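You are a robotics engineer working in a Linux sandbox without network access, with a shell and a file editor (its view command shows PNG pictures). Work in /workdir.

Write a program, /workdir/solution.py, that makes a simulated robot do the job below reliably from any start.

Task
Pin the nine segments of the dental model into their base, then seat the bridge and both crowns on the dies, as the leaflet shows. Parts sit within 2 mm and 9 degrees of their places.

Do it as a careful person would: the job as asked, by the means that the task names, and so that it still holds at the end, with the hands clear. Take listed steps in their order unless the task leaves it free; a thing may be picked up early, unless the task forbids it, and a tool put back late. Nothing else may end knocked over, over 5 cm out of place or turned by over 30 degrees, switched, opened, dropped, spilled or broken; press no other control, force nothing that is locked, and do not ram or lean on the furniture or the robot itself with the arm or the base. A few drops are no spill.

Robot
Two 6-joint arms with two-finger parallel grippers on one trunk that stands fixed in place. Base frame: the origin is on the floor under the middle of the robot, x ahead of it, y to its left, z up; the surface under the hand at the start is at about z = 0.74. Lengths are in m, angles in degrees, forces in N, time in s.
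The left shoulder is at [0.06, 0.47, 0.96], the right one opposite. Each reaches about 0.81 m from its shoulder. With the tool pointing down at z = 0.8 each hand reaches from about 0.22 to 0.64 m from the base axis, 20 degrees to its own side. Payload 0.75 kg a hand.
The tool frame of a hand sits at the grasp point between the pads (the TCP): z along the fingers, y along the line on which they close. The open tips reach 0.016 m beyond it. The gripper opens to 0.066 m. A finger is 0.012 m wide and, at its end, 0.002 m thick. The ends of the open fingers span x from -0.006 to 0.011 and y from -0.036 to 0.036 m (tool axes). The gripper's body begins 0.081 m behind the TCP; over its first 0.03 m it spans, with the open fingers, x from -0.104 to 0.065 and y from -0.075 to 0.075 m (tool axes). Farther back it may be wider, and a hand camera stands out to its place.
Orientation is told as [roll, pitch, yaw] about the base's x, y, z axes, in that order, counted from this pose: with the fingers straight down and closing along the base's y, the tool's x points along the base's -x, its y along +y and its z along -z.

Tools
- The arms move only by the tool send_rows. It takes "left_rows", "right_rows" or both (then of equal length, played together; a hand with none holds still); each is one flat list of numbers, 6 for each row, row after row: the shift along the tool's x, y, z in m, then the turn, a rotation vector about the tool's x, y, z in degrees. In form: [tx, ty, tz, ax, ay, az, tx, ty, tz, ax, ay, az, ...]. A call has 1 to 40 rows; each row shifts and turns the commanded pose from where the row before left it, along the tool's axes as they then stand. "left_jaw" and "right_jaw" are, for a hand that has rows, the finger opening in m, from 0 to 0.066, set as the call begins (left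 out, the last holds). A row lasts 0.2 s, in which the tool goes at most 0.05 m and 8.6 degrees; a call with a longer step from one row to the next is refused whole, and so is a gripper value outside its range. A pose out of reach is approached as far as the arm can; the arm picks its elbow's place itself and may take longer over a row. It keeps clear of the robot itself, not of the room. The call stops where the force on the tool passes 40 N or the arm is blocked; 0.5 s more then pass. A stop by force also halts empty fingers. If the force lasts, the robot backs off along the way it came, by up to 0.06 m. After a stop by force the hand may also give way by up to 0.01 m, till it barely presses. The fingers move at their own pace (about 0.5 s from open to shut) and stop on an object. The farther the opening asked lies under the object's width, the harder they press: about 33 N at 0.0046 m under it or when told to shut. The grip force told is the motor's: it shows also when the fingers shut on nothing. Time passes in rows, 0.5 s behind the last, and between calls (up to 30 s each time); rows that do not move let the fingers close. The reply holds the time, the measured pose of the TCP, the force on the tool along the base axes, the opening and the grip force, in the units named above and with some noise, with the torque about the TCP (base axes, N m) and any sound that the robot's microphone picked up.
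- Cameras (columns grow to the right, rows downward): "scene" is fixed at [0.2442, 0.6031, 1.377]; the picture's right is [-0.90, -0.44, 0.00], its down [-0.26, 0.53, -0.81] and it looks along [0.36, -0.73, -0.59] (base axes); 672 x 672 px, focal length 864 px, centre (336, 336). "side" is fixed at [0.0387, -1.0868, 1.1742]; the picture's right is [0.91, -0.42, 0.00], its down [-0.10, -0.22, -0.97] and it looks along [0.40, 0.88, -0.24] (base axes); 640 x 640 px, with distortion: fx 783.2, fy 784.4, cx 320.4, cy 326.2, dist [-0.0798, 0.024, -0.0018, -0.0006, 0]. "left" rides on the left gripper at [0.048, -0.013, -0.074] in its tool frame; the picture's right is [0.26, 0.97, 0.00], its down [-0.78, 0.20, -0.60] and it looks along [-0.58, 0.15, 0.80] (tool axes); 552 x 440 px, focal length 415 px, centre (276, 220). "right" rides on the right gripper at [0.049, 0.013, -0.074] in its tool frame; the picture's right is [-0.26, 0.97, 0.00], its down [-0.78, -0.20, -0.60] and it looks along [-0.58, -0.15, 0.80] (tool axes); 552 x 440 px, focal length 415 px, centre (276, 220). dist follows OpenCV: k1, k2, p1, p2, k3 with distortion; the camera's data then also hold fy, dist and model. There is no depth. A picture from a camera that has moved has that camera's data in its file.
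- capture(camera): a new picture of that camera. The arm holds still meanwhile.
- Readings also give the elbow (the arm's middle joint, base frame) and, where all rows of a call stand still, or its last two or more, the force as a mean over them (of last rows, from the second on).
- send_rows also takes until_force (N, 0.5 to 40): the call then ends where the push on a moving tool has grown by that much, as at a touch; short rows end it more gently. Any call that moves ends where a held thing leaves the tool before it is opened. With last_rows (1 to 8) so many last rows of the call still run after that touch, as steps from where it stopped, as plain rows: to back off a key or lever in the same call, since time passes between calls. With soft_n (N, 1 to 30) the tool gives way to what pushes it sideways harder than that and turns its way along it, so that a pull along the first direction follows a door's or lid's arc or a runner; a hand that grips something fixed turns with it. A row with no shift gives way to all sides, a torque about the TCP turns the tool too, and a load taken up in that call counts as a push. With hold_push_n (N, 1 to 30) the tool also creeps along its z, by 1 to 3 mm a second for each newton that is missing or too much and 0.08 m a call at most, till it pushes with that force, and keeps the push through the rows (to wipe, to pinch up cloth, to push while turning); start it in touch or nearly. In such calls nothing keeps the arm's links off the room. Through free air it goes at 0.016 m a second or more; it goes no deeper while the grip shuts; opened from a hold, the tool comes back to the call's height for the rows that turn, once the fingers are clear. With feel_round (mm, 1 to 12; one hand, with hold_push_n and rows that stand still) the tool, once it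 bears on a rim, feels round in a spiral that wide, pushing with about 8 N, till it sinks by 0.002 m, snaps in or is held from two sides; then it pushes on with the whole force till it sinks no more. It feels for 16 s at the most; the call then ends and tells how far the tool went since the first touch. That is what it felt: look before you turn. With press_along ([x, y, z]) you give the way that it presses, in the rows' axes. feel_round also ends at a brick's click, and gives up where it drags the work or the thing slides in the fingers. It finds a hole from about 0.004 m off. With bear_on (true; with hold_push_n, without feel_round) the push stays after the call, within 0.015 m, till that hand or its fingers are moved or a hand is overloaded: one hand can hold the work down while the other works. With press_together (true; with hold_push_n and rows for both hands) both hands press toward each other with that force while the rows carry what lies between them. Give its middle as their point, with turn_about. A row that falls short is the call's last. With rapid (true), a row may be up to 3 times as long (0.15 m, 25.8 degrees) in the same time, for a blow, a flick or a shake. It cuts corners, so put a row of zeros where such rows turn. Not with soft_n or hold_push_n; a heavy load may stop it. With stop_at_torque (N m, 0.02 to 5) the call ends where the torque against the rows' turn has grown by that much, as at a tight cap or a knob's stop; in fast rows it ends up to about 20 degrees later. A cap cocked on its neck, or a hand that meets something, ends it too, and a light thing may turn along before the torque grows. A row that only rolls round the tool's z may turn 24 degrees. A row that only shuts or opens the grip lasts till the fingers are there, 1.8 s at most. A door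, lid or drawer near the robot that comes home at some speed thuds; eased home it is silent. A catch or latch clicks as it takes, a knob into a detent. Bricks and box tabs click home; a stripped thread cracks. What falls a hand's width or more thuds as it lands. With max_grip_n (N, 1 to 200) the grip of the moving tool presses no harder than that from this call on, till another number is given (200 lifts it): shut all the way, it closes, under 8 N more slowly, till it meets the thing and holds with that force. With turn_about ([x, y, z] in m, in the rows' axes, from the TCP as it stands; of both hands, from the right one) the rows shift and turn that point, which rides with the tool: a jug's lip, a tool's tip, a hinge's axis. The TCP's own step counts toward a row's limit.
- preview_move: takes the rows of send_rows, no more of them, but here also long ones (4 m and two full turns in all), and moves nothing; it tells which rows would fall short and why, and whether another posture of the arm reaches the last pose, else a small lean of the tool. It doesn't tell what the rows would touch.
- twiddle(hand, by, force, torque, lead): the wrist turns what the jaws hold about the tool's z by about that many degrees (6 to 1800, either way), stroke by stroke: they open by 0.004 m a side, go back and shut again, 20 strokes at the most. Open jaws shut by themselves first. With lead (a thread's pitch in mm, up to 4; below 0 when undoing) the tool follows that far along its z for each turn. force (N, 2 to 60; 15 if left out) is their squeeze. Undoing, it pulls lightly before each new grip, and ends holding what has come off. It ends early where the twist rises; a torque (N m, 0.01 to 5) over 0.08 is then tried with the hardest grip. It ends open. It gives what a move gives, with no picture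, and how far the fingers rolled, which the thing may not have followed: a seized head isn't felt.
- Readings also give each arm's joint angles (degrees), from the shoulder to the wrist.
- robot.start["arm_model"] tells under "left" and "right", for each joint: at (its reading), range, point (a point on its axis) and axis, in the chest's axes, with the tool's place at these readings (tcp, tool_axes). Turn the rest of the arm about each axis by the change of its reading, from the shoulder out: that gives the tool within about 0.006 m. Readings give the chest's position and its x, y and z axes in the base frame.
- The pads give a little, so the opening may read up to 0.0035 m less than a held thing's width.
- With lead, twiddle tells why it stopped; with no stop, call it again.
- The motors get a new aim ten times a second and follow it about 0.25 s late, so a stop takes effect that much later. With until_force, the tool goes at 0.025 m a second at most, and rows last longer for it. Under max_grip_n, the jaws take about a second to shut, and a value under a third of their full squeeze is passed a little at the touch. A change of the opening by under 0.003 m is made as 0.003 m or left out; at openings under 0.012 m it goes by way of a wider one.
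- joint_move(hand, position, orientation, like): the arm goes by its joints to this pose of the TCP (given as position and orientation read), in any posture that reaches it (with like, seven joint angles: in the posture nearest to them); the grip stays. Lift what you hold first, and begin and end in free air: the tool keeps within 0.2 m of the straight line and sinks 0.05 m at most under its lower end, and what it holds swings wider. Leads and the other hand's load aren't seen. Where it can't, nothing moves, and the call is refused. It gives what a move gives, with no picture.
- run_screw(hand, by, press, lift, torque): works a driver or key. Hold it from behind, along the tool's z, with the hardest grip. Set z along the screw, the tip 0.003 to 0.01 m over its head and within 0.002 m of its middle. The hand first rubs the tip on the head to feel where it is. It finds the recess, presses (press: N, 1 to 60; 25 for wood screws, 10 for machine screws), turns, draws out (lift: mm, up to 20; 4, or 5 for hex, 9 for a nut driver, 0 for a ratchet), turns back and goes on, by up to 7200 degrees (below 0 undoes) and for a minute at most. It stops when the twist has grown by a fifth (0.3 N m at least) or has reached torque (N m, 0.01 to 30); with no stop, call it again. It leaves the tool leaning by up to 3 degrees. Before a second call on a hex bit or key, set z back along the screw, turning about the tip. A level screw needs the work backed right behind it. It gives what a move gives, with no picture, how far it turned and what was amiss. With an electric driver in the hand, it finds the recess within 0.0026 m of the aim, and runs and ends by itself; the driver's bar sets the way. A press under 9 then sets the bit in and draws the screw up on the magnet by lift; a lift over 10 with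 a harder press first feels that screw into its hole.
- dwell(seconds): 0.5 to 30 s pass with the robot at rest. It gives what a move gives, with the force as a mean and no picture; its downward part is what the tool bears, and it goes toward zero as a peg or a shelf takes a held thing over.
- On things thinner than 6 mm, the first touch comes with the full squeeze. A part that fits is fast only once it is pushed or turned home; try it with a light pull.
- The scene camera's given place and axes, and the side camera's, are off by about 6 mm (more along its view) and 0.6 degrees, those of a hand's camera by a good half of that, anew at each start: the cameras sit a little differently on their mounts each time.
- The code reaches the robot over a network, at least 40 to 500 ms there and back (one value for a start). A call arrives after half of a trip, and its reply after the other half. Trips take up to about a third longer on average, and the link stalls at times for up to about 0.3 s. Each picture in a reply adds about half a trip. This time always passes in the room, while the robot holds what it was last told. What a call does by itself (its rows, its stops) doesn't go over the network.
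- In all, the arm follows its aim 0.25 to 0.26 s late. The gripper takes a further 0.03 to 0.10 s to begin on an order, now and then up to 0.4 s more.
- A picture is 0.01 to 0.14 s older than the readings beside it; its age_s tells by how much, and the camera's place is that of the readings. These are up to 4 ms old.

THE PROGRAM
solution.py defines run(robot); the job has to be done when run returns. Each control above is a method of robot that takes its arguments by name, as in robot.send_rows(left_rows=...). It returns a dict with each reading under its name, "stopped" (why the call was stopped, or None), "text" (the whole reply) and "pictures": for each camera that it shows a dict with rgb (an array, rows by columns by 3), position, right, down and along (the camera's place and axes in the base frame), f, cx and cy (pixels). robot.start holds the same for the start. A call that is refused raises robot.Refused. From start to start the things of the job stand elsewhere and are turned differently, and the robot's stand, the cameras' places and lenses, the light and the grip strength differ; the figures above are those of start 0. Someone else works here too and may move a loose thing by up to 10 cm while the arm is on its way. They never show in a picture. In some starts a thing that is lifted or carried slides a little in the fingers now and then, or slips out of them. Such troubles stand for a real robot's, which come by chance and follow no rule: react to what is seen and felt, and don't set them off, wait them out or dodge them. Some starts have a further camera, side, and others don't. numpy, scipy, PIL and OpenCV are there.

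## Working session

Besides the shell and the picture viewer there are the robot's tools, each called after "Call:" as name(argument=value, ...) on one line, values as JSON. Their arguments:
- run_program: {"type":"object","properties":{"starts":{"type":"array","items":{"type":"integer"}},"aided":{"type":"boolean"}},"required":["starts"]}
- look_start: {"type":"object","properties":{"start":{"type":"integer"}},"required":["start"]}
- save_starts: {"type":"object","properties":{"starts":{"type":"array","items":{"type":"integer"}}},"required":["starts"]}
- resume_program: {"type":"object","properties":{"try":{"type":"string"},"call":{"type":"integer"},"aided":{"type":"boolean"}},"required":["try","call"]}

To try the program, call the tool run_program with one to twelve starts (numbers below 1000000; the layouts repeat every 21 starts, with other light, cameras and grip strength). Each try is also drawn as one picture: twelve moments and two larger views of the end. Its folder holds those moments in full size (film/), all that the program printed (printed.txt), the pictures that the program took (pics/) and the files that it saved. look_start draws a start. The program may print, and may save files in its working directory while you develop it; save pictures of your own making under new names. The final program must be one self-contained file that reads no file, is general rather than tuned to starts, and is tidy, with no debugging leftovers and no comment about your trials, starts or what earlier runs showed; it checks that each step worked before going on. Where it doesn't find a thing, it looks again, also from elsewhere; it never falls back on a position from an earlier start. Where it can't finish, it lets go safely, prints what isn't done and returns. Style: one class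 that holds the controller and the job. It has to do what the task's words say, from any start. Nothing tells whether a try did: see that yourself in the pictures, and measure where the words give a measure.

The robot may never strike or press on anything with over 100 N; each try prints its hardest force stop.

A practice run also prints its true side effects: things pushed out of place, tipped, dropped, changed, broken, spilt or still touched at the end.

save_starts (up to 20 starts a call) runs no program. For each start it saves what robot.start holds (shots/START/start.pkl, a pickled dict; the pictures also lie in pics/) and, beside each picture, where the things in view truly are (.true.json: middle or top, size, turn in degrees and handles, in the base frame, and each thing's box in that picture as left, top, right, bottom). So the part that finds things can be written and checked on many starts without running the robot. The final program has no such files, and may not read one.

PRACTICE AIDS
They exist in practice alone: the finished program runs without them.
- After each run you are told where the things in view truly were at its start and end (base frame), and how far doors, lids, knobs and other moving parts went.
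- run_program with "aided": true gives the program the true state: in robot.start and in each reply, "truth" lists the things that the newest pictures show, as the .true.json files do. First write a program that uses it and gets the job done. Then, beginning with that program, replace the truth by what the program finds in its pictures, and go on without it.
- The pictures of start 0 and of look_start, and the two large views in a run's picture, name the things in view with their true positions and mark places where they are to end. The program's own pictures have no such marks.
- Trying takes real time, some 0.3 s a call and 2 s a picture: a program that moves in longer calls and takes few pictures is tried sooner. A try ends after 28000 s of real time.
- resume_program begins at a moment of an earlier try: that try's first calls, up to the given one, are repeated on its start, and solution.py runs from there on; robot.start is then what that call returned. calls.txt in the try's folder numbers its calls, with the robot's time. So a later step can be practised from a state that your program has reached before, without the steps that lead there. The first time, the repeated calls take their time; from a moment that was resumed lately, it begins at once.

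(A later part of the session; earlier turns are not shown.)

```bash
cd /workdir && ls && wc -l job.py && sed -n 1,420p job.py
```

```text
__pycache__
an1.py
an10.py
an11.py
an2.py
an3.py
an4.py
an5.py
an6.py
an7.py
an8.py
an9.py
core.py
cr.py
crop.py
dev.py
dv.py
edge.py
fitb.py
fitbase.py
fitbase2.py
fitc.py
fiterr.py
fitfinger.py
fitp.py
fitparts.py
fitring.py
fitt.py
job.py
kin.py
lg.sh
lib.py
model0.py
pics
plot.py
reach.py
reach2.py
rect.py
refit.py
rp.py
runs
seats.py
sheet.py
shots
sm.py
solution.py
start0
t.py
tfind.py
tfing.py
tmp
top.py
tplan.py
v.py
vis0.py
wrap.py
1365 job.py
"""Pins the nine segments of a dental model into their base, then seats the bridge and the crowns.

Lengths are in mm and poses are 4 x 4 matrices. One Kalman filter holds the poses of all things together with
the errors of the arms; it is fed by fitting the outlines of solid models to the hand cameras' pictures. While
one hand sets a part, the other watches it from the side.
"""
from itertools import product
from types import SimpleNamespace

import cv2
import numpy as np
from scipy.spatial import ConvexHull
from scipy.spatial.transform import Rotation

# ---------------------------------------------------------------------------------------------------- geometry

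UP = np.array([0., 0., 1.])
DOWN = np.diag([-1., 1., -1.])


def pose(rotation=np.eye(3), place=(0, 0, 0)):
    matrix = np.eye(4)
    matrix[:3, :3], matrix[:3, 3] = rotation, place
    return matrix


def rotation_of(vector):
    return cv2.Rodrigues(np.asarray(vector, float))[0]


def vector_of(rotation):
    return Rotation.from_matrix(rotation).as_rotvec()


def at(x, y, z, yaw=0.):
    """An upright pose, turned by yaw degrees."""
    return pose(rotation_of(UP * np.radians(yaw)), (x, y, z))


def raised(matrix, height):
    return at(0, 0, height) @ matrix


def inverse(matrix):
    return pose(matrix[:3, :3].T, -matrix[:3, :3].T @ matrix[:3, 3])


def put(matrix, points):
    return np.asarray(points) @ matrix[:3, :3].T + matrix[:3, 3]


def step(twist):
    """The pose that a shift and a rotation vector lead to."""
    return pose(rotation_of(twist[3:]), twist[:3])


def gap(start, end):
    """The shift and rotation vector from one pose to another, in the axes of the first."""
    between = inverse(start) @ end
    return np.r_[between[:3, 3], vector_of(between[:3, :3])]


def adjoint(matrix):
    """Carries small twists out of a frame into its parent."""
    rotation = matrix[:3, :3]
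    return np.block([[rotation, np.cross(matrix[:3, 3], rotation.T).T], [np.zeros((3, 3)), rotation]])


def aimed(azimuth, tilt):
    """Tool axes with the fingers leaning from straight down toward the azimuth."""
    return rotation_of([0, 0, np.radians(azimuth)]) @ rotation_of([0, -np.radians(tilt), 0]) @ DOWN


def unit(vectors):
    return vectors / (np.linalg.norm(vectors, axis=-1, keepdims=True) + 1e-12)


def spread(shift, turn):
    """A pose's covariance from its deviations in mm and degrees."""
    return np.diag(np.r_[np.broadcast_to(shift, 3), np.radians(np.broadcast_to(turn, 3))] ** 2)


# -------------------------------------------------------------------------------------------------------- arms

SIDE = {'left': 1, 'right': -1}
OTHER = {'left': 'right', 'right': 'left'}
UPPER_ARM, FOREARM, WRIST = np.hypot(60, 300), 300., 199.7
SAG, FRICTION = np.radians([[0, -1.35, -.4, 0, -.2, 0], [.25, .85, .35, .18, .2, .26]])
DECISIVE = np.radians([.35, .5, .6, .7, .7, .7])
JOINT_RANGE = np.radians([[-170, 170], [-100, 68], [4, 175], [-170, 170], [3, 124], [-170, 170]])


def shoulder(hand):
    return np.array([60., 470. * SIDE[hand], 960.])


def forward(hand, joints):
    """The tool's pose, the joints' twists and the elbow's place."""
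    turning, bending = UP * -SIDE[hand], np.array([0., 1., 0.])
    links = ((0, 0, 0), (0, 0, 0), (60, 0, 300), (0, 0, 0), (0, 0, FOREARM), (0, 0, 0))
    rotation, place, axes, places = np.eye(3), shoulder(hand), [], []
    for link, axis, angle in zip(links, (turning, bending, bending, turning, bending, turning), joints):
        place = place + rotation @ link
        axes.append(rotation @ axis)
        places.append(place)
        rotation = rotation @ rotation_of(axis * angle)
    return pose(rotation, place + WRIST * rotation[:, 2]), np.c_[np.cross(places, axes), axes].T, places[2]


def reach_left(hand, tool):
    """How much farther the arm could stretch."""
    return UPPER_ARM + FOREARM - np.linalg.norm(put(tool, -WRIST * UP) - shoulder(hand))


def within_reach(hand, tool, spare):
    """The pose, drawn toward the shoulder till the arm has so much reach to spare."""
    inward = unit((shoulder(hand) - put(tool, -WRIST * UP)) * [1, 1, 0])
    return at(*inward * max(0., spare - reach_left(hand, tool))) @ tool


def solve_arm(hand, tool):
    """The joint angles for a tool pose, elbow up; None out of reach."""
    wrist = put(tool, -WRIST * UP) - shoulder(hand)
    cosine = (wrist @ wrist - UPPER_ARM ** 2 - FOREARM ** 2) / (2 * UPPER_ARM * FOREARM)
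    if abs(cosine) > 0.9995:
        return None
    bend, lean, waist = np.arccos(cosine), np.arctan2(60, 300), np.arctan2(wrist[1], wrist[0])
    upper = (np.arctan2(np.hypot(*wrist[:2]), wrist[2]) - lean
             - np.arctan2(FOREARM * np.sin(bend), UPPER_ARM + FOREARM * cosine))
    rest = (rotation_of(UP * waist) @ rotation_of([0, upper + bend + lean, 0])).T @ tool[:3, :3]
    sign = -SIDE[hand]
    joints = np.array([sign * waist, upper, bend + lean, sign * np.arctan2(rest[1, 2], rest[0, 2]),
                       np.arccos(np.clip(rest[2, 2], -1, 1)), sign * np.arctan2(rest[2, 1], -rest[2, 0])])
    return joints if np.all((joints > JOINT_RANGE[:, 0]) & (joints < JOINT_RANGE[:, 1])) else None


def trail_terms(hand, joints, ways):
    """How the joints' sags and frictions add up to their lag behind the command when they slide these ways."""
    loads = np.ones(6)
    loads[1] = np.linalg.norm((put(forward(hand, joints)[0], -100 * UP) - shoulder(hand))[:2]) / 550
    return loads[:, None] * np.c_[np.eye(6), np.diag(ways)]


def tool_from(position, orientation):
    return pose(Rotation.from_euler('xyz', orientation, degrees=True).as_matrix() @ DOWN, np.array(position) * 1e3)


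def read_joints(reply, hand):
    """The joint angles that agree best with all readings of an arm."""
    joints = np.radians(np.delete(reply[hand + '_joint angles'], 2))
    read = tool_from(reply[hand + '_position'], reply[hand + '_orientation'])
    tool, twists, elbow = forward(hand, joints)
    weights = np.r_[1, 1, 1, np.full(3, np.degrees(1))]
    rows = np.vstack([weights[:, None] * adjoint(inverse(tool)) @ twists, np.degrees(np.eye(6)),
                      (adjoint(at(*-elbow)) @ twists)[:3] * [1, 1, 0, 0, 0, 0]])
    misses = np.r_[weights * gap(tool, read), np.zeros(6), np.array(reply[hand + '_elbow']) * 1e3 - elbow]
    return joints + np.linalg.lstsq(rows, misses, rcond=None)[0]


# ------------------------------------------------------------------------------------------------ solid models

# What sets a colour off from the pale bench, as weights of red, green and blue and of a change either way (gloss).
TINT = {'pale': (0, 0, 0, 0), 'dark': (-1 / 3, -1 / 3, -1 / 3, 0), 'tan': (.5, .5, -1, 0), 'red': (1, -.7, -.3, 0),
        'green': (-.7, .8, -.4, 0), 'blue': (-.6, -.5, .8, 0), 'purple': (.3, -1, .5, 0),
        'gold': (.4, .3, -1, .3), 'silver': (-.08, -.08, -.08, .6), 'white': (0, 0, 0, .35),
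        'glazed': (-.12, -.12, -.12, .7)}


def box(xs, ys, zs):
    return np.array(list(product(xs, ys, zs)), float)


def rings(x, y, levels, oval=1., turn=0., corners=10):
    """Corners of a round body with the given (height, radius) levels."""
    angles = (np.arange(corners) + .5) * 2 * np.pi / corners
    points = [(r * np.cos(a), r * oval * np.sin(a), z) for z, r in levels for a in angles]
    return put(at(x, y, 0, -np.degrees(turn)), points)


def slab(half_outline, levels):
    """Corners of a plate that is symmetric about its x axis, with the given (height, inset) levels."""
    outline = np.vstack([half_outline, np.array(half_outline)[::-1] * [1, -1]])
    normals = unit(np.roll(outline, -1, 0) - outline)[:, ::-1] * [1, -1]
    before = np.roll(normals, 1, 0)
    outward = (normals + before) / (1 + (normals * before).sum(1))[:, None]
    return np.vstack([np.c_[outline - inset * outward, np.full(len(outline), z)] for z, inset in levels])


def model(pieces, spacing=.6):
    """A body made of convex (corners, colour) pieces, with points along all their edges."""
    solids, samples = [], []
    for index, (corners, colour) in enumerate(pieces):
        hull = ConvexHull(corners)
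        centre = corners.mean(0)
        radius = np.linalg.norm(corners - centre, axis=1).max()
        solids.append(SimpleNamespace(planes=np.unique(hull.equations.round(5), axis=0), corners=corners,
                                      centre=centre, radius=radius, tint=TINT[colour]))
        for face, side in product(range(len(hull.simplices)), range(3)):
            normal, next_normal = hull.equations[[face, hull.neighbors[face, side]], :3]
            if face < hull.neighbors[face, side] and normal @ next_normal < .9999:
                start, end = corners[np.delete(hull.simplices[face], side)]
                count = int(np.linalg.norm(end - start) / (spacing * max(1., radius / 25))) + 1
                samples += [np.r_[start + (end - start) * (i + .5) / count, (end - start) / count,
                                  normal, next_normal, index] for i in range(count)]
    points, runs, normals, next_normals, owners = np.split(np.array(samples), [3, 6, 9, 12], axis=1)
    return SimpleNamespace(solids=solids, points=points, runs=runs, normals=normals, next_normals=next_normals,
                           owners=owners[:, 0].astype(int))


def entry(planes, origins, rays):
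    """How far along each ray a convex solid begins; infinite where the ray's line misses it."""
    rates = rays @ planes[:, :3].T + 1e-9
    crossings = -(origins @ planes[:, :3].T + planes[:, 3]) / rates
    near = np.where(rates < 0, crossings, -np.inf).max(-1)
    return np.where(near < np.where(rates > 0, crossings, np.inf).min(-1), near, np.inf)


def covers(shape, points):
    """Which points, in the model's axes, lie over or under its first piece."""
    return np.isfinite(entry(shape.solids[0].planes, points, UP))


def clearance(bodies, points):
    """The least distance (or a little less) from the points to the (pose, model) bodies."""
    return min((put(inverse(place), points) @ solid.planes[:, :3].T + solid.planes[:, 3]).max(1).min()
               for place, shape in bodies for solid in shape.solids)


# A segment's x runs along the arch, its y toward the tongue, and z = 0 is its sole. Its gum is a profile swept
# through (x, y, turn) stations; teeth are (x, y, half length, half width, height, turn); a die has
# (x, y, stump radius, collar radius); the first pin is the thick one.
TOOTH = ((0, .88), (.32, 1.01), (.62, 1.), (.96, .74), (1., .58))
SHOULDER, STUMP_TOP = 15., 20.
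CROSS_PINS = ((0, -3.56), (0, 3.56))
SEGMENTS = {
    'front teeth segment': dict(
        seat=(-23.14, -2.76, -75.61), stand='left stand', slot=(-16.27, 2.81), pins=((-12.28, 3.62), (13.25, 2.42)),
        stations=((-14.9, 6.7, 1.04), (-10.67, 1.08, .68), (-5.56, -2.04, .34), (0, -3.05, 0), (5.44, -2.12, -.3),
                  (10.88, .38, -.62), (16.4, 4.78, -.75)),
        teeth=((-13.15, 4.42, 3.25, 2.63, 7.7, .95), (-7.73, -.61, 4.25, 2.73, 8.4, .55),
               (.35, -2.68, 4.38, 2.7, 8.4, -.03), (7.57, -.97, 3.31, 2.63, 7.7, -.41),
               (13.59, 2.68, 3.88, 3.47, 8.35, -.67))),
    'canine segment': dict(
        seat=(-17.12, 15.62, -142.87), stand='left stand', slot=(30.16, 0), pins=CROSS_PINS,
        stations=((-3.5, 0, .09), (3.5, 0, -.11)), teeth=((0, 0, 3.9, 3.73, 8.4, 0),)),
    'purple die': dict(
        seat=(-10.8, -19.38, -27.36), stand='right stand', slot=(-35.9, 0), pins=CROSS_PINS,
        stations=((-3.63, 0, .08), (3.63, 0, -.07)), die=(0, .14, 1.97, 3.53)),
    'premolar segment': dict(
        seat=(-7.09, 20.92, -156.76), stand='right stand', slot=(-71.38, 0), pins=((-3.51, -.1), (3.45, -.13)),
        stations=((-7.4, 0, .11), (0, -.45, 0), (7.4, 0, -.13)),
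        teeth=((-3.95, -.05, 3.88, 4.62, 7.5, .03), (3.75, -.05, 3.92, 4.62, 7.6, -.05))),
    'bare ridge segment': dict(
        seat=(-3.8, -22.41, -19.94), stand='right stand', slot=(71.19, 0), pins=CROSS_PINS,
        stations=((-3.47, 0, .04), (3.47, 0, -.05))),
    'blue die': dict(
        seat=(5.49, 25.11, -168.21), stand='right stand', slot=(37.76, 0), pins=CROSS_PINS,
        stations=((-5.42, 0, .06), (5.42, 0, -.07)), die=(-.05, .14, 3.42, 5.1)),
    'red die': dict(
        seat=(5.21, -25.02, -12.48), stand='left stand', slot=(-64.4, 0), pins=CROSS_PINS,
        stations=((-5.41, 0, .06), (5.41, 0, -.06)), die=(-.05, .12, 3.42, 5.1)),
    'green die': dict(
        seat=(17.55, 26.8, -175.86), stand='left stand', slot=(64.41, 0), pins=CROSS_PINS,
        stations=((-6.28, 0, .06), (6.28, 0, -.06)), die=(.92, .08, 3.42, 5.1)),
    'back molar segment': dict(
        seat=(18.69, -26.8, -3.93), stand='right stand', slot=(0, 0), pins=((-3.81, .03), (3.96, .03)),
        stations=((-7.8, 0, .08), (0, -.3, 0), (7.9, 0, -.08)), teeth=((-2.35, 0, 5.5, 5.45, 7.15, 0),)),
}
CROWN = ((0, 4.7), (2.8, 5.12), (5.3, 5.05), (7.4, 4.5), (8.15, 3.25))
BRIDGE = ((-8.5, 0, ((0, 3.35), (2.8, 3.62), (5.3, 3.6), (7.4, 3.1), (7.95, 2.1))),
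          (-1., -.3, ((.3, 1.4), (2.2, 2.8), (4.6, 3.55), (6.8, 3.45), (7.5, 2.9))), (8.5, 0, CROWN))


def segment(name, seat, stand, slot, pins, stations, teeth=(), die=None):
    top = 14.9 if teeth else 12.55 if die else 14.
    across, heights = np.array([(-6.77, 0), (6.77, 0), (-6.77, 10.1), (6.77, 10.1), (-4.55, top), (4.55, top)]).T
    sections = [np.c_[x + across * np.sin(a), y + across * np.cos(a), heights] for x, y, a in stations]
    pieces = [(np.vstack(pair), 'tan') for pair in zip(sections, sections[1:])]
    pieces += [(rings(*pins[0], ((0, 1.22), (-7.4, 1.22), (-11, .35))), 'tan'),
               (rings(*pins[1], ((0, .82), (-5.3, .82), (-8.7, .3))), 'tan')]
    for x, y, length, width, height, turn in teeth:
        pieces.append((rings(x, y, [(top + z * height, r * length) for z, r in TOOTH], width / length, turn), 'tan'))
    holds = [(x, y, top + .5) for x, y, *_ in teeth] or [(0, 0, 7.2)]
    if len(teeth) > 2:
        holds.append(np.mean([holds[0], holds[-1]], 0))
    if die:
        x, y, stump, collar = die
        pieces += [(rings(x, y, ((top, .9 * collar), (SHOULDER, collar)), corners=12), 'tan'),
                   (rings(x, y, ((SHOULDER, stump), (STUMP_TOP, .87 * stump)), corners=16), name.split()[0])]
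        holds = [(x, y, SHOULDER + 1.4)]
    return SimpleNamespace(shape=model(pieces), support=stand, slot=at(*slot, 0), seat=at(*seat[:2], 0, seat[2]),
                           hand=stand.split()[0], holds=holds, depth=11., pins=pins, dies=(), give=np.ones(3),
                           feet=np.c_[pins, (-11, -8.7)], free_side=-np.sign(seat[1]) * (len(teeth) < 3))


def stump(die):
    return np.array([*SEGMENTS[die]['die'][:2], SHOULDER])


def stump_place(die):
    return put(at(*SEGMENTS[die]['seat'][:2], 0, SEGMENTS[die]['seat'][2]), stump(die))


def crown(die, colour, slot):
    return SimpleNamespace(shape=model([(rings(0, 0, CROWN, corners=16), colour)]), support='tile', hand='right',
                           slot=at(slot, 0, 0), seat=at(*stump_place(die), SEGMENTS[die]['seat'][2]), dies=(die,),
                           holds=[(0, 0, 2.2)], depth=STUMP_TOP - SHOULDER, pins=(), feet=np.zeros((1, 3)),
                           free_side=-1, give=np.array([.08, .25, .08]))


def bridge():
    dies = ('purple die', 'red die')
    small, big = map(stump_place, dies)
    yaw = np.degrees(np.arctan2(*(big - small)[1::-1]))
    return SimpleNamespace(shape=model([(rings(*piece, corners=16), 'silver') for piece in BRIDGE]), support='tile',
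                           hand='right', slot=at(0, 0, 0, 90), seat=at(*(small + big) / 2, yaw), dies=dies,
                           holds=[(x, 0, 2.2) for x in (-6, 8.5)], depth=STUMP_TOP - SHOULDER, pins=(),
                           feet=np.array([(x, y, 0) for x, y, _ in BRIDGE[::-2]]), free_side=0,
                           give=np.array([.2, .6, .8]))


# The parts in the leaflet's order.
PARTS = {name: segment(name, **sizes) for name, sizes in SEGMENTS.items()}
PARTS.update({'silver bridge': bridge(), 'gold crown': crown('blue die', 'gold', -45),
              'white crown': crown('green die', 'white', 45)})

BENCH = 740.
BLOCK = ((37.6, 32), (28.3, 40.5), (12.6, 40.3), (-24.4, 29.4), (-39.1, 13.8))
RIM = ((41.5, 34.3), (29.9, 44.5), (12.2, 44.3), (-26.7, 33.1), (-43.1, 15.5))
HOLES = [(rings(*put(part.seat, (*pin, 0))[:2], ((-.2, radius), (.03, radius)), corners=12), 'dark')
         for part in PARTS.values() for pin, radius in zip(part.pins, (1.42, 1.02))]
STAND = model([(slab(((90, 22.5), (88.5, 24), (-88.5, 24), (-90, 22.5)), ((0, .5), (-.8, 0), (-22, 0))), 'dark')])
TILE = model([(slab(((64.9, 23.2), (64.2, 23.9), (-64.2, 23.9), (-64.9, 23.2)),
                    ((0, 1.1), (-1, 0), (-4.7, 0), (-6, .6))), 'glazed')])
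BASE = model([(slab(RIM, ((-13.7, 1.15), (-15, 0), (-19.7, .5))), 'blue'),
              (slab(BLOCK, ((0, 0), (-13.7, -.25))), 'pale')] + HOLES)

# What carries the parts: its model, the height of its top, the hand that looks for it, how it may be turned, and
# the weights of red, green and blue by which it stands out.
BLUISH, DARK, ACROSS = (-.5, -.4, .9), TINT['dark'][:3], range(-150, -29, 6)
SUPPORTS = {
    'base': SimpleNamespace(shape=BASE, top=BENCH + 43.7, hand='right', yaws=range(-12, 13, 6), hue=BLUISH),
    'left stand': SimpleNamespace(shape=STAND, top=BENCH + 22, hand='left', yaws=ACROSS, hue=BLUISH),
    'right stand': SimpleNamespace(shape=STAND, top=BENCH + 22, hand='right', yaws=ACROSS, hue=BLUISH),
    'tile': SimpleNamespace(shape=TILE, top=BENCH + 6, hand='right', yaws=ACROSS, hue=DARK),
}
SHAPES = {name: thing.shape for name, thing in {**SUPPORTS, **PARTS}.items()}

# The hand in tool axes; a finger's y counts from its pad. With the tool leaning, NIB is the fingers' lowest spot.
FINGER_ROOT = box((-15.2, 16.25), (3.85, 19.05), (-22,))
FINGERTIP = np.vstack([box((-1.25, 8.7), (0, 1.6), (16.55,)), FINGER_ROOT])
FINGER_BACK = np.vstack([FINGER_ROOT, box((-32, 32), (2, 42), (-81,))])
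FINGERS = {sign: model([(piece * [1, sign, 1], 'dark') for piece in (FINGERTIP, FINGER_BACK)]) for sign in (1, -1)}
PALM = model([(piece, 'dark') for piece in (
    box((-107, -20), (-24, 24), (-135, -81)), box((-32, 32), (-75, 75), (-118, -81)),
    box((-35, 35), (-35, 35), (-240, -118)), box((30, 68), (-32, 32), (-100, -65)))], spacing=4)
NIB = np.array([8.7, 0., 16.55])
PAD_GIVE = 1.6


def fingers(tool, opening):
    return [(tool @ at(0, sign * opening / 2, 0), shape) for sign, shape in FINGERS.items()]


def whole_hand(tool, opening):
    return fingers(tool, opening) + [(tool, PALM)]


def cloud(bodies, every=1):
    return np.vstack([put(place, shape.points[::every]) for place, shape in bodies])


def overlap(bodies, points, margin):
    """How far the (pose, model) bodies must rise to be clear of the points and of the bench."""
    rise = -np.inf
    for place, shape in bodies:
        local = put(inverse(place), points)
        for solid in shape.solids:
            rise = max(rise, BENCH + margin - put(place, solid.corners)[:, 2].min(),
                       -entry(solid.planes - [0, 0, 0, margin], local, place[2, :3]).min(initial=np.inf))
    return rise


def loosened(width):
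    """The least opening that lets go of a width; the jaws reach narrower ones only by way of a wider one."""
    return max(width + 4, 12)


def release_height(tool, width, points):
    """How far over this pose the fingers can let go without touching the points."""
    near = points[np.linalg.norm(points - tool[:3, 3], axis=1) < 60]
    return max(0., *(overlap(fingers(tool, opening), near, .4) for opening in np.linspace(width, loosened(width), 3)))


def pinch(points, tool):
    """Where the pads would meet a part: (middle along y, width, skew of the line between the two in degrees)."""
    x, y, z = put(inverse(tool), points).T
    back = 16.55 - z
    between = (back > 0) & (x > -1.25 - .362 * back) & (x < 8.7 + .196 * back)
    if between.sum() < 6:
        return 0., 0., 90.
    sides = []
    for sign in (1, -1):
        out = (sign * y - .1 * back)[between]
        weights = np.exp((out - out.max()) / .2)
        sides.append(np.r_[weights @ np.c_[x, z][between] / weights.sum(), sign * out.max()])
    width = sides[0][2] - sides[1][2]
    return (sides[0][2] + sides[1][2]) / 2, width, np.degrees(np.arctan2(np.hypot(*(sides[0] - sides[1])[:2]), width))


# ---------------------------------------------------------------------------------------------------- pictures

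def camera_pose(shot):
    left, _, right = np.linalg.svd(np.array([shot['right'], shot['down'], shot['along']]).T)
    return pose(left @ right, np.array(shot['position']) * 1e3)


def project(picture, points):
    """Pixels of points in the camera's axes."""
    return points[..., :2] / np.maximum(points[..., 2:], 1.) * picture.focal + picture.centre
```

```bash
cd /workdir; cat wrap.py; cat solution.py
```

```text
"""dev wrapper: logs, dumps of every observe, checkpoints"""
import traceback,shutil
from dv import *
class Proxy:
    def __init__(s,robot): s.r=robot; s.n=0; s.start=robot.start; s.Refused=robot.Refused; s.log=[]; s.seen={a:(np.array(b['centre'])*1e3,b['yaw']) for a,b in truth(robot.start.get('truth') or []).items()}; s.now=None
    def __getattr__(s,k):
        def call(**kw):
            s.n+=1; r=getattr(s.r,k)(**kw); s.log.append((s.n,k,kw,{a:b for a,b in r.items() if a not in('pictures',)}))
            odd={a:b for a,b in r.items() if b and not(a in('text','t','pictures','truth') or a.startswith(('left','right','chest')))}
            for a,b in truth(r.get('truth') or []).items():
                c=np.array(b['centre'])*1e3; o=s.seen.get(a); s.seen[a]=c,b['yaw']
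                if o is not None and a!=s.now and (np.linalg.norm(c-o[0])>3.5 or abs((b['yaw']-o[1]+180)%360-180)>5): print('  ## moved',s.n,a,o,'->',c,b['yaw'],b.get('tilt'))
            if odd: print('  !!',s.n,k,str(odd)[:200])
            return r
        return call
def state(j): return pickle.dumps({k:({a:b for a,b in v.items() if a not in('pictures','arm_model','truth')} if k=='reply' else v) for k,v in j.__dict__.items() if k!='robot'})
class Dev(DentalJob):
    quiet=False
    def capture(s,hand):
        p=super().capture(hand); p.n=s.robot.n; p.all_marks=[]; os.makedirs('obs',exist_ok=True)
        pickle.dump(dict(rgb=p.image.astype(np.uint8),f=p.focal,cx=p.centre[0]+.5,cy=p.centre[1]+.5),open('obs/p%03d.pkl'%p.n,'wb')); return p
    def shown(s,names,P):
        tot=0
        for p in P:
            o=s.outline(p,names); tot+=o.weights.sum()
            if len(o.points) and getattr(s,'inside',0): p.all_marks.append((o,*find_edges(p,o.pixels,o.normals,o.tints,2))); np.save('obs/c%03d.npy'%p.n,np.median(o.pixels,0))
        r=super().shown(names,P); s.share=r,tot
        if not getattr(s,'inside',0): print('   shown',names[0].split()[0],'%.2f/%d'%s.share)
        return r
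    def move(s,hand,tool,learn=False):
        super().move(hand,tool,learn); e=put(s.world(hand),NIB)-put(tool,NIB); print('    m%d'%s.robot.n,hand[0],e.round(1),'%.1f'%np.degrees(np.linalg.norm(gap(tool,s.world(hand))[3:])))
    def observe(s,name,*P,**kw):
        os.makedirs('obs',exist_ok=True); s.k=getattr(s,'k',0)+1; st=state(s); t=time.process_time()
        cam=P[0].camera; A=inverse(s.world(cam))@s.world(name); s.inside=1; r=super().observe(name,*P,**kw); s.inside=0; e=gap(A,inverse(s.world(cam))@s.world(name))
        pickle.dump((st,name,[(p.n,p.hand) for p in P],kw),open('obs/%03d.pkl'%s.k,'wb'))
        for p in P:
            p.all_marks=p.all_marks[-2:]; cv2.imwrite('obs/d%03d.jpg'%p.n,draw(p),[1,85])
        print('  o%d c%s %s %s%.2f/%d'%(s.k,'+'.join(str(p.n)+p.hand[0] for p in P),name.split()[0],'' if r else 'FAIL ',*s.share),e[:3].round(1),np.degrees(e[3:]).round(1),'%.1fs'%(time.process_time()-t),file=s.out,flush=True)
        return r
    def checkpoint(s,tag):
        open('ck_%s.pkl'%tag,'wb').write(state(s)); print('==',tag,'call',s.robot.n,'t',s.reply['t'])
    def fit(s,name,*a,**kw):
        s.checkpoint(name.split()[0]); s.robot.now=name; return super().fit(name,*a,**kw)
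    def turn_support(s,name): print('  ## turning',name,s.robot.n); super().turn_support(name)
    def press(s,name): print('  ## pressing',name,s.robot.n); super().press(name)
    def command_joints(s,hand,joints):
        super().command_joints(hand,joints)
        if 'leaflet' in s.robot.seen:
            c,yaw=s.robot.seen['leaflet']; P=put(inverse(at(c[0],c[1],740,yaw)),cloud(whole_hand(s.world(hand),s.opening(hand)),5))
            d=np.maximum((P[:,2]*193-(P[:,1]+96.5)*265)/328,np.abs(P[:,0])-210).min()
            if d<min(12,getattr(s,'least',99)-2): s.least=d; print('  ## leaflet %.0f at'%d,s.robot.n,hand)
    @property
    def out(s): return sys.stdout
def go(robot,cls=Dev,resume=None,main=None):
    R=Proxy(robot); shutil.copy('/workdir/job.py','job_used.py')
    if resume:
        j=cls.__new__(cls); j.__dict__.update(pickle.load(open(resume[0],'rb'))); j.robot=R; R.n=resume[1]
    else: j=cls(R)
    real=sys.stdout; sys.stdout=open('full.txt','w',1)
    try: (main or cls.run)(j)
    except Exception: traceback.print_exc(file=sys.stdout)
    sys.stdout=real; pickle.dump(R.log,open('calls.pkl','wb')); open('ck_end.pkl','wb').write(state(j))
    print(open('full.txt').readlines()[-1][-120:].strip(),'cpu %.0f'%time.process_time())
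def load(run,k):
    st,name,P,kw=pickle.load(open(glob.glob(f'/workdir/runs/{run}*/obs/{k:03d}.pkl')[0],'rb')); j=DentalJob.__new__(DentalJob); j.__dict__.update(pickle.loads(st))
    return j,name,[picture(pickle.load(open(glob.glob(f'/workdir/runs/{run}*/obs/p{n:03d}.pkl')[0],'rb')),h) for n,h in P]
import sys; sys.path.insert(0,'/workdir')
from wrap import *
def run(robot): go(robot)
```

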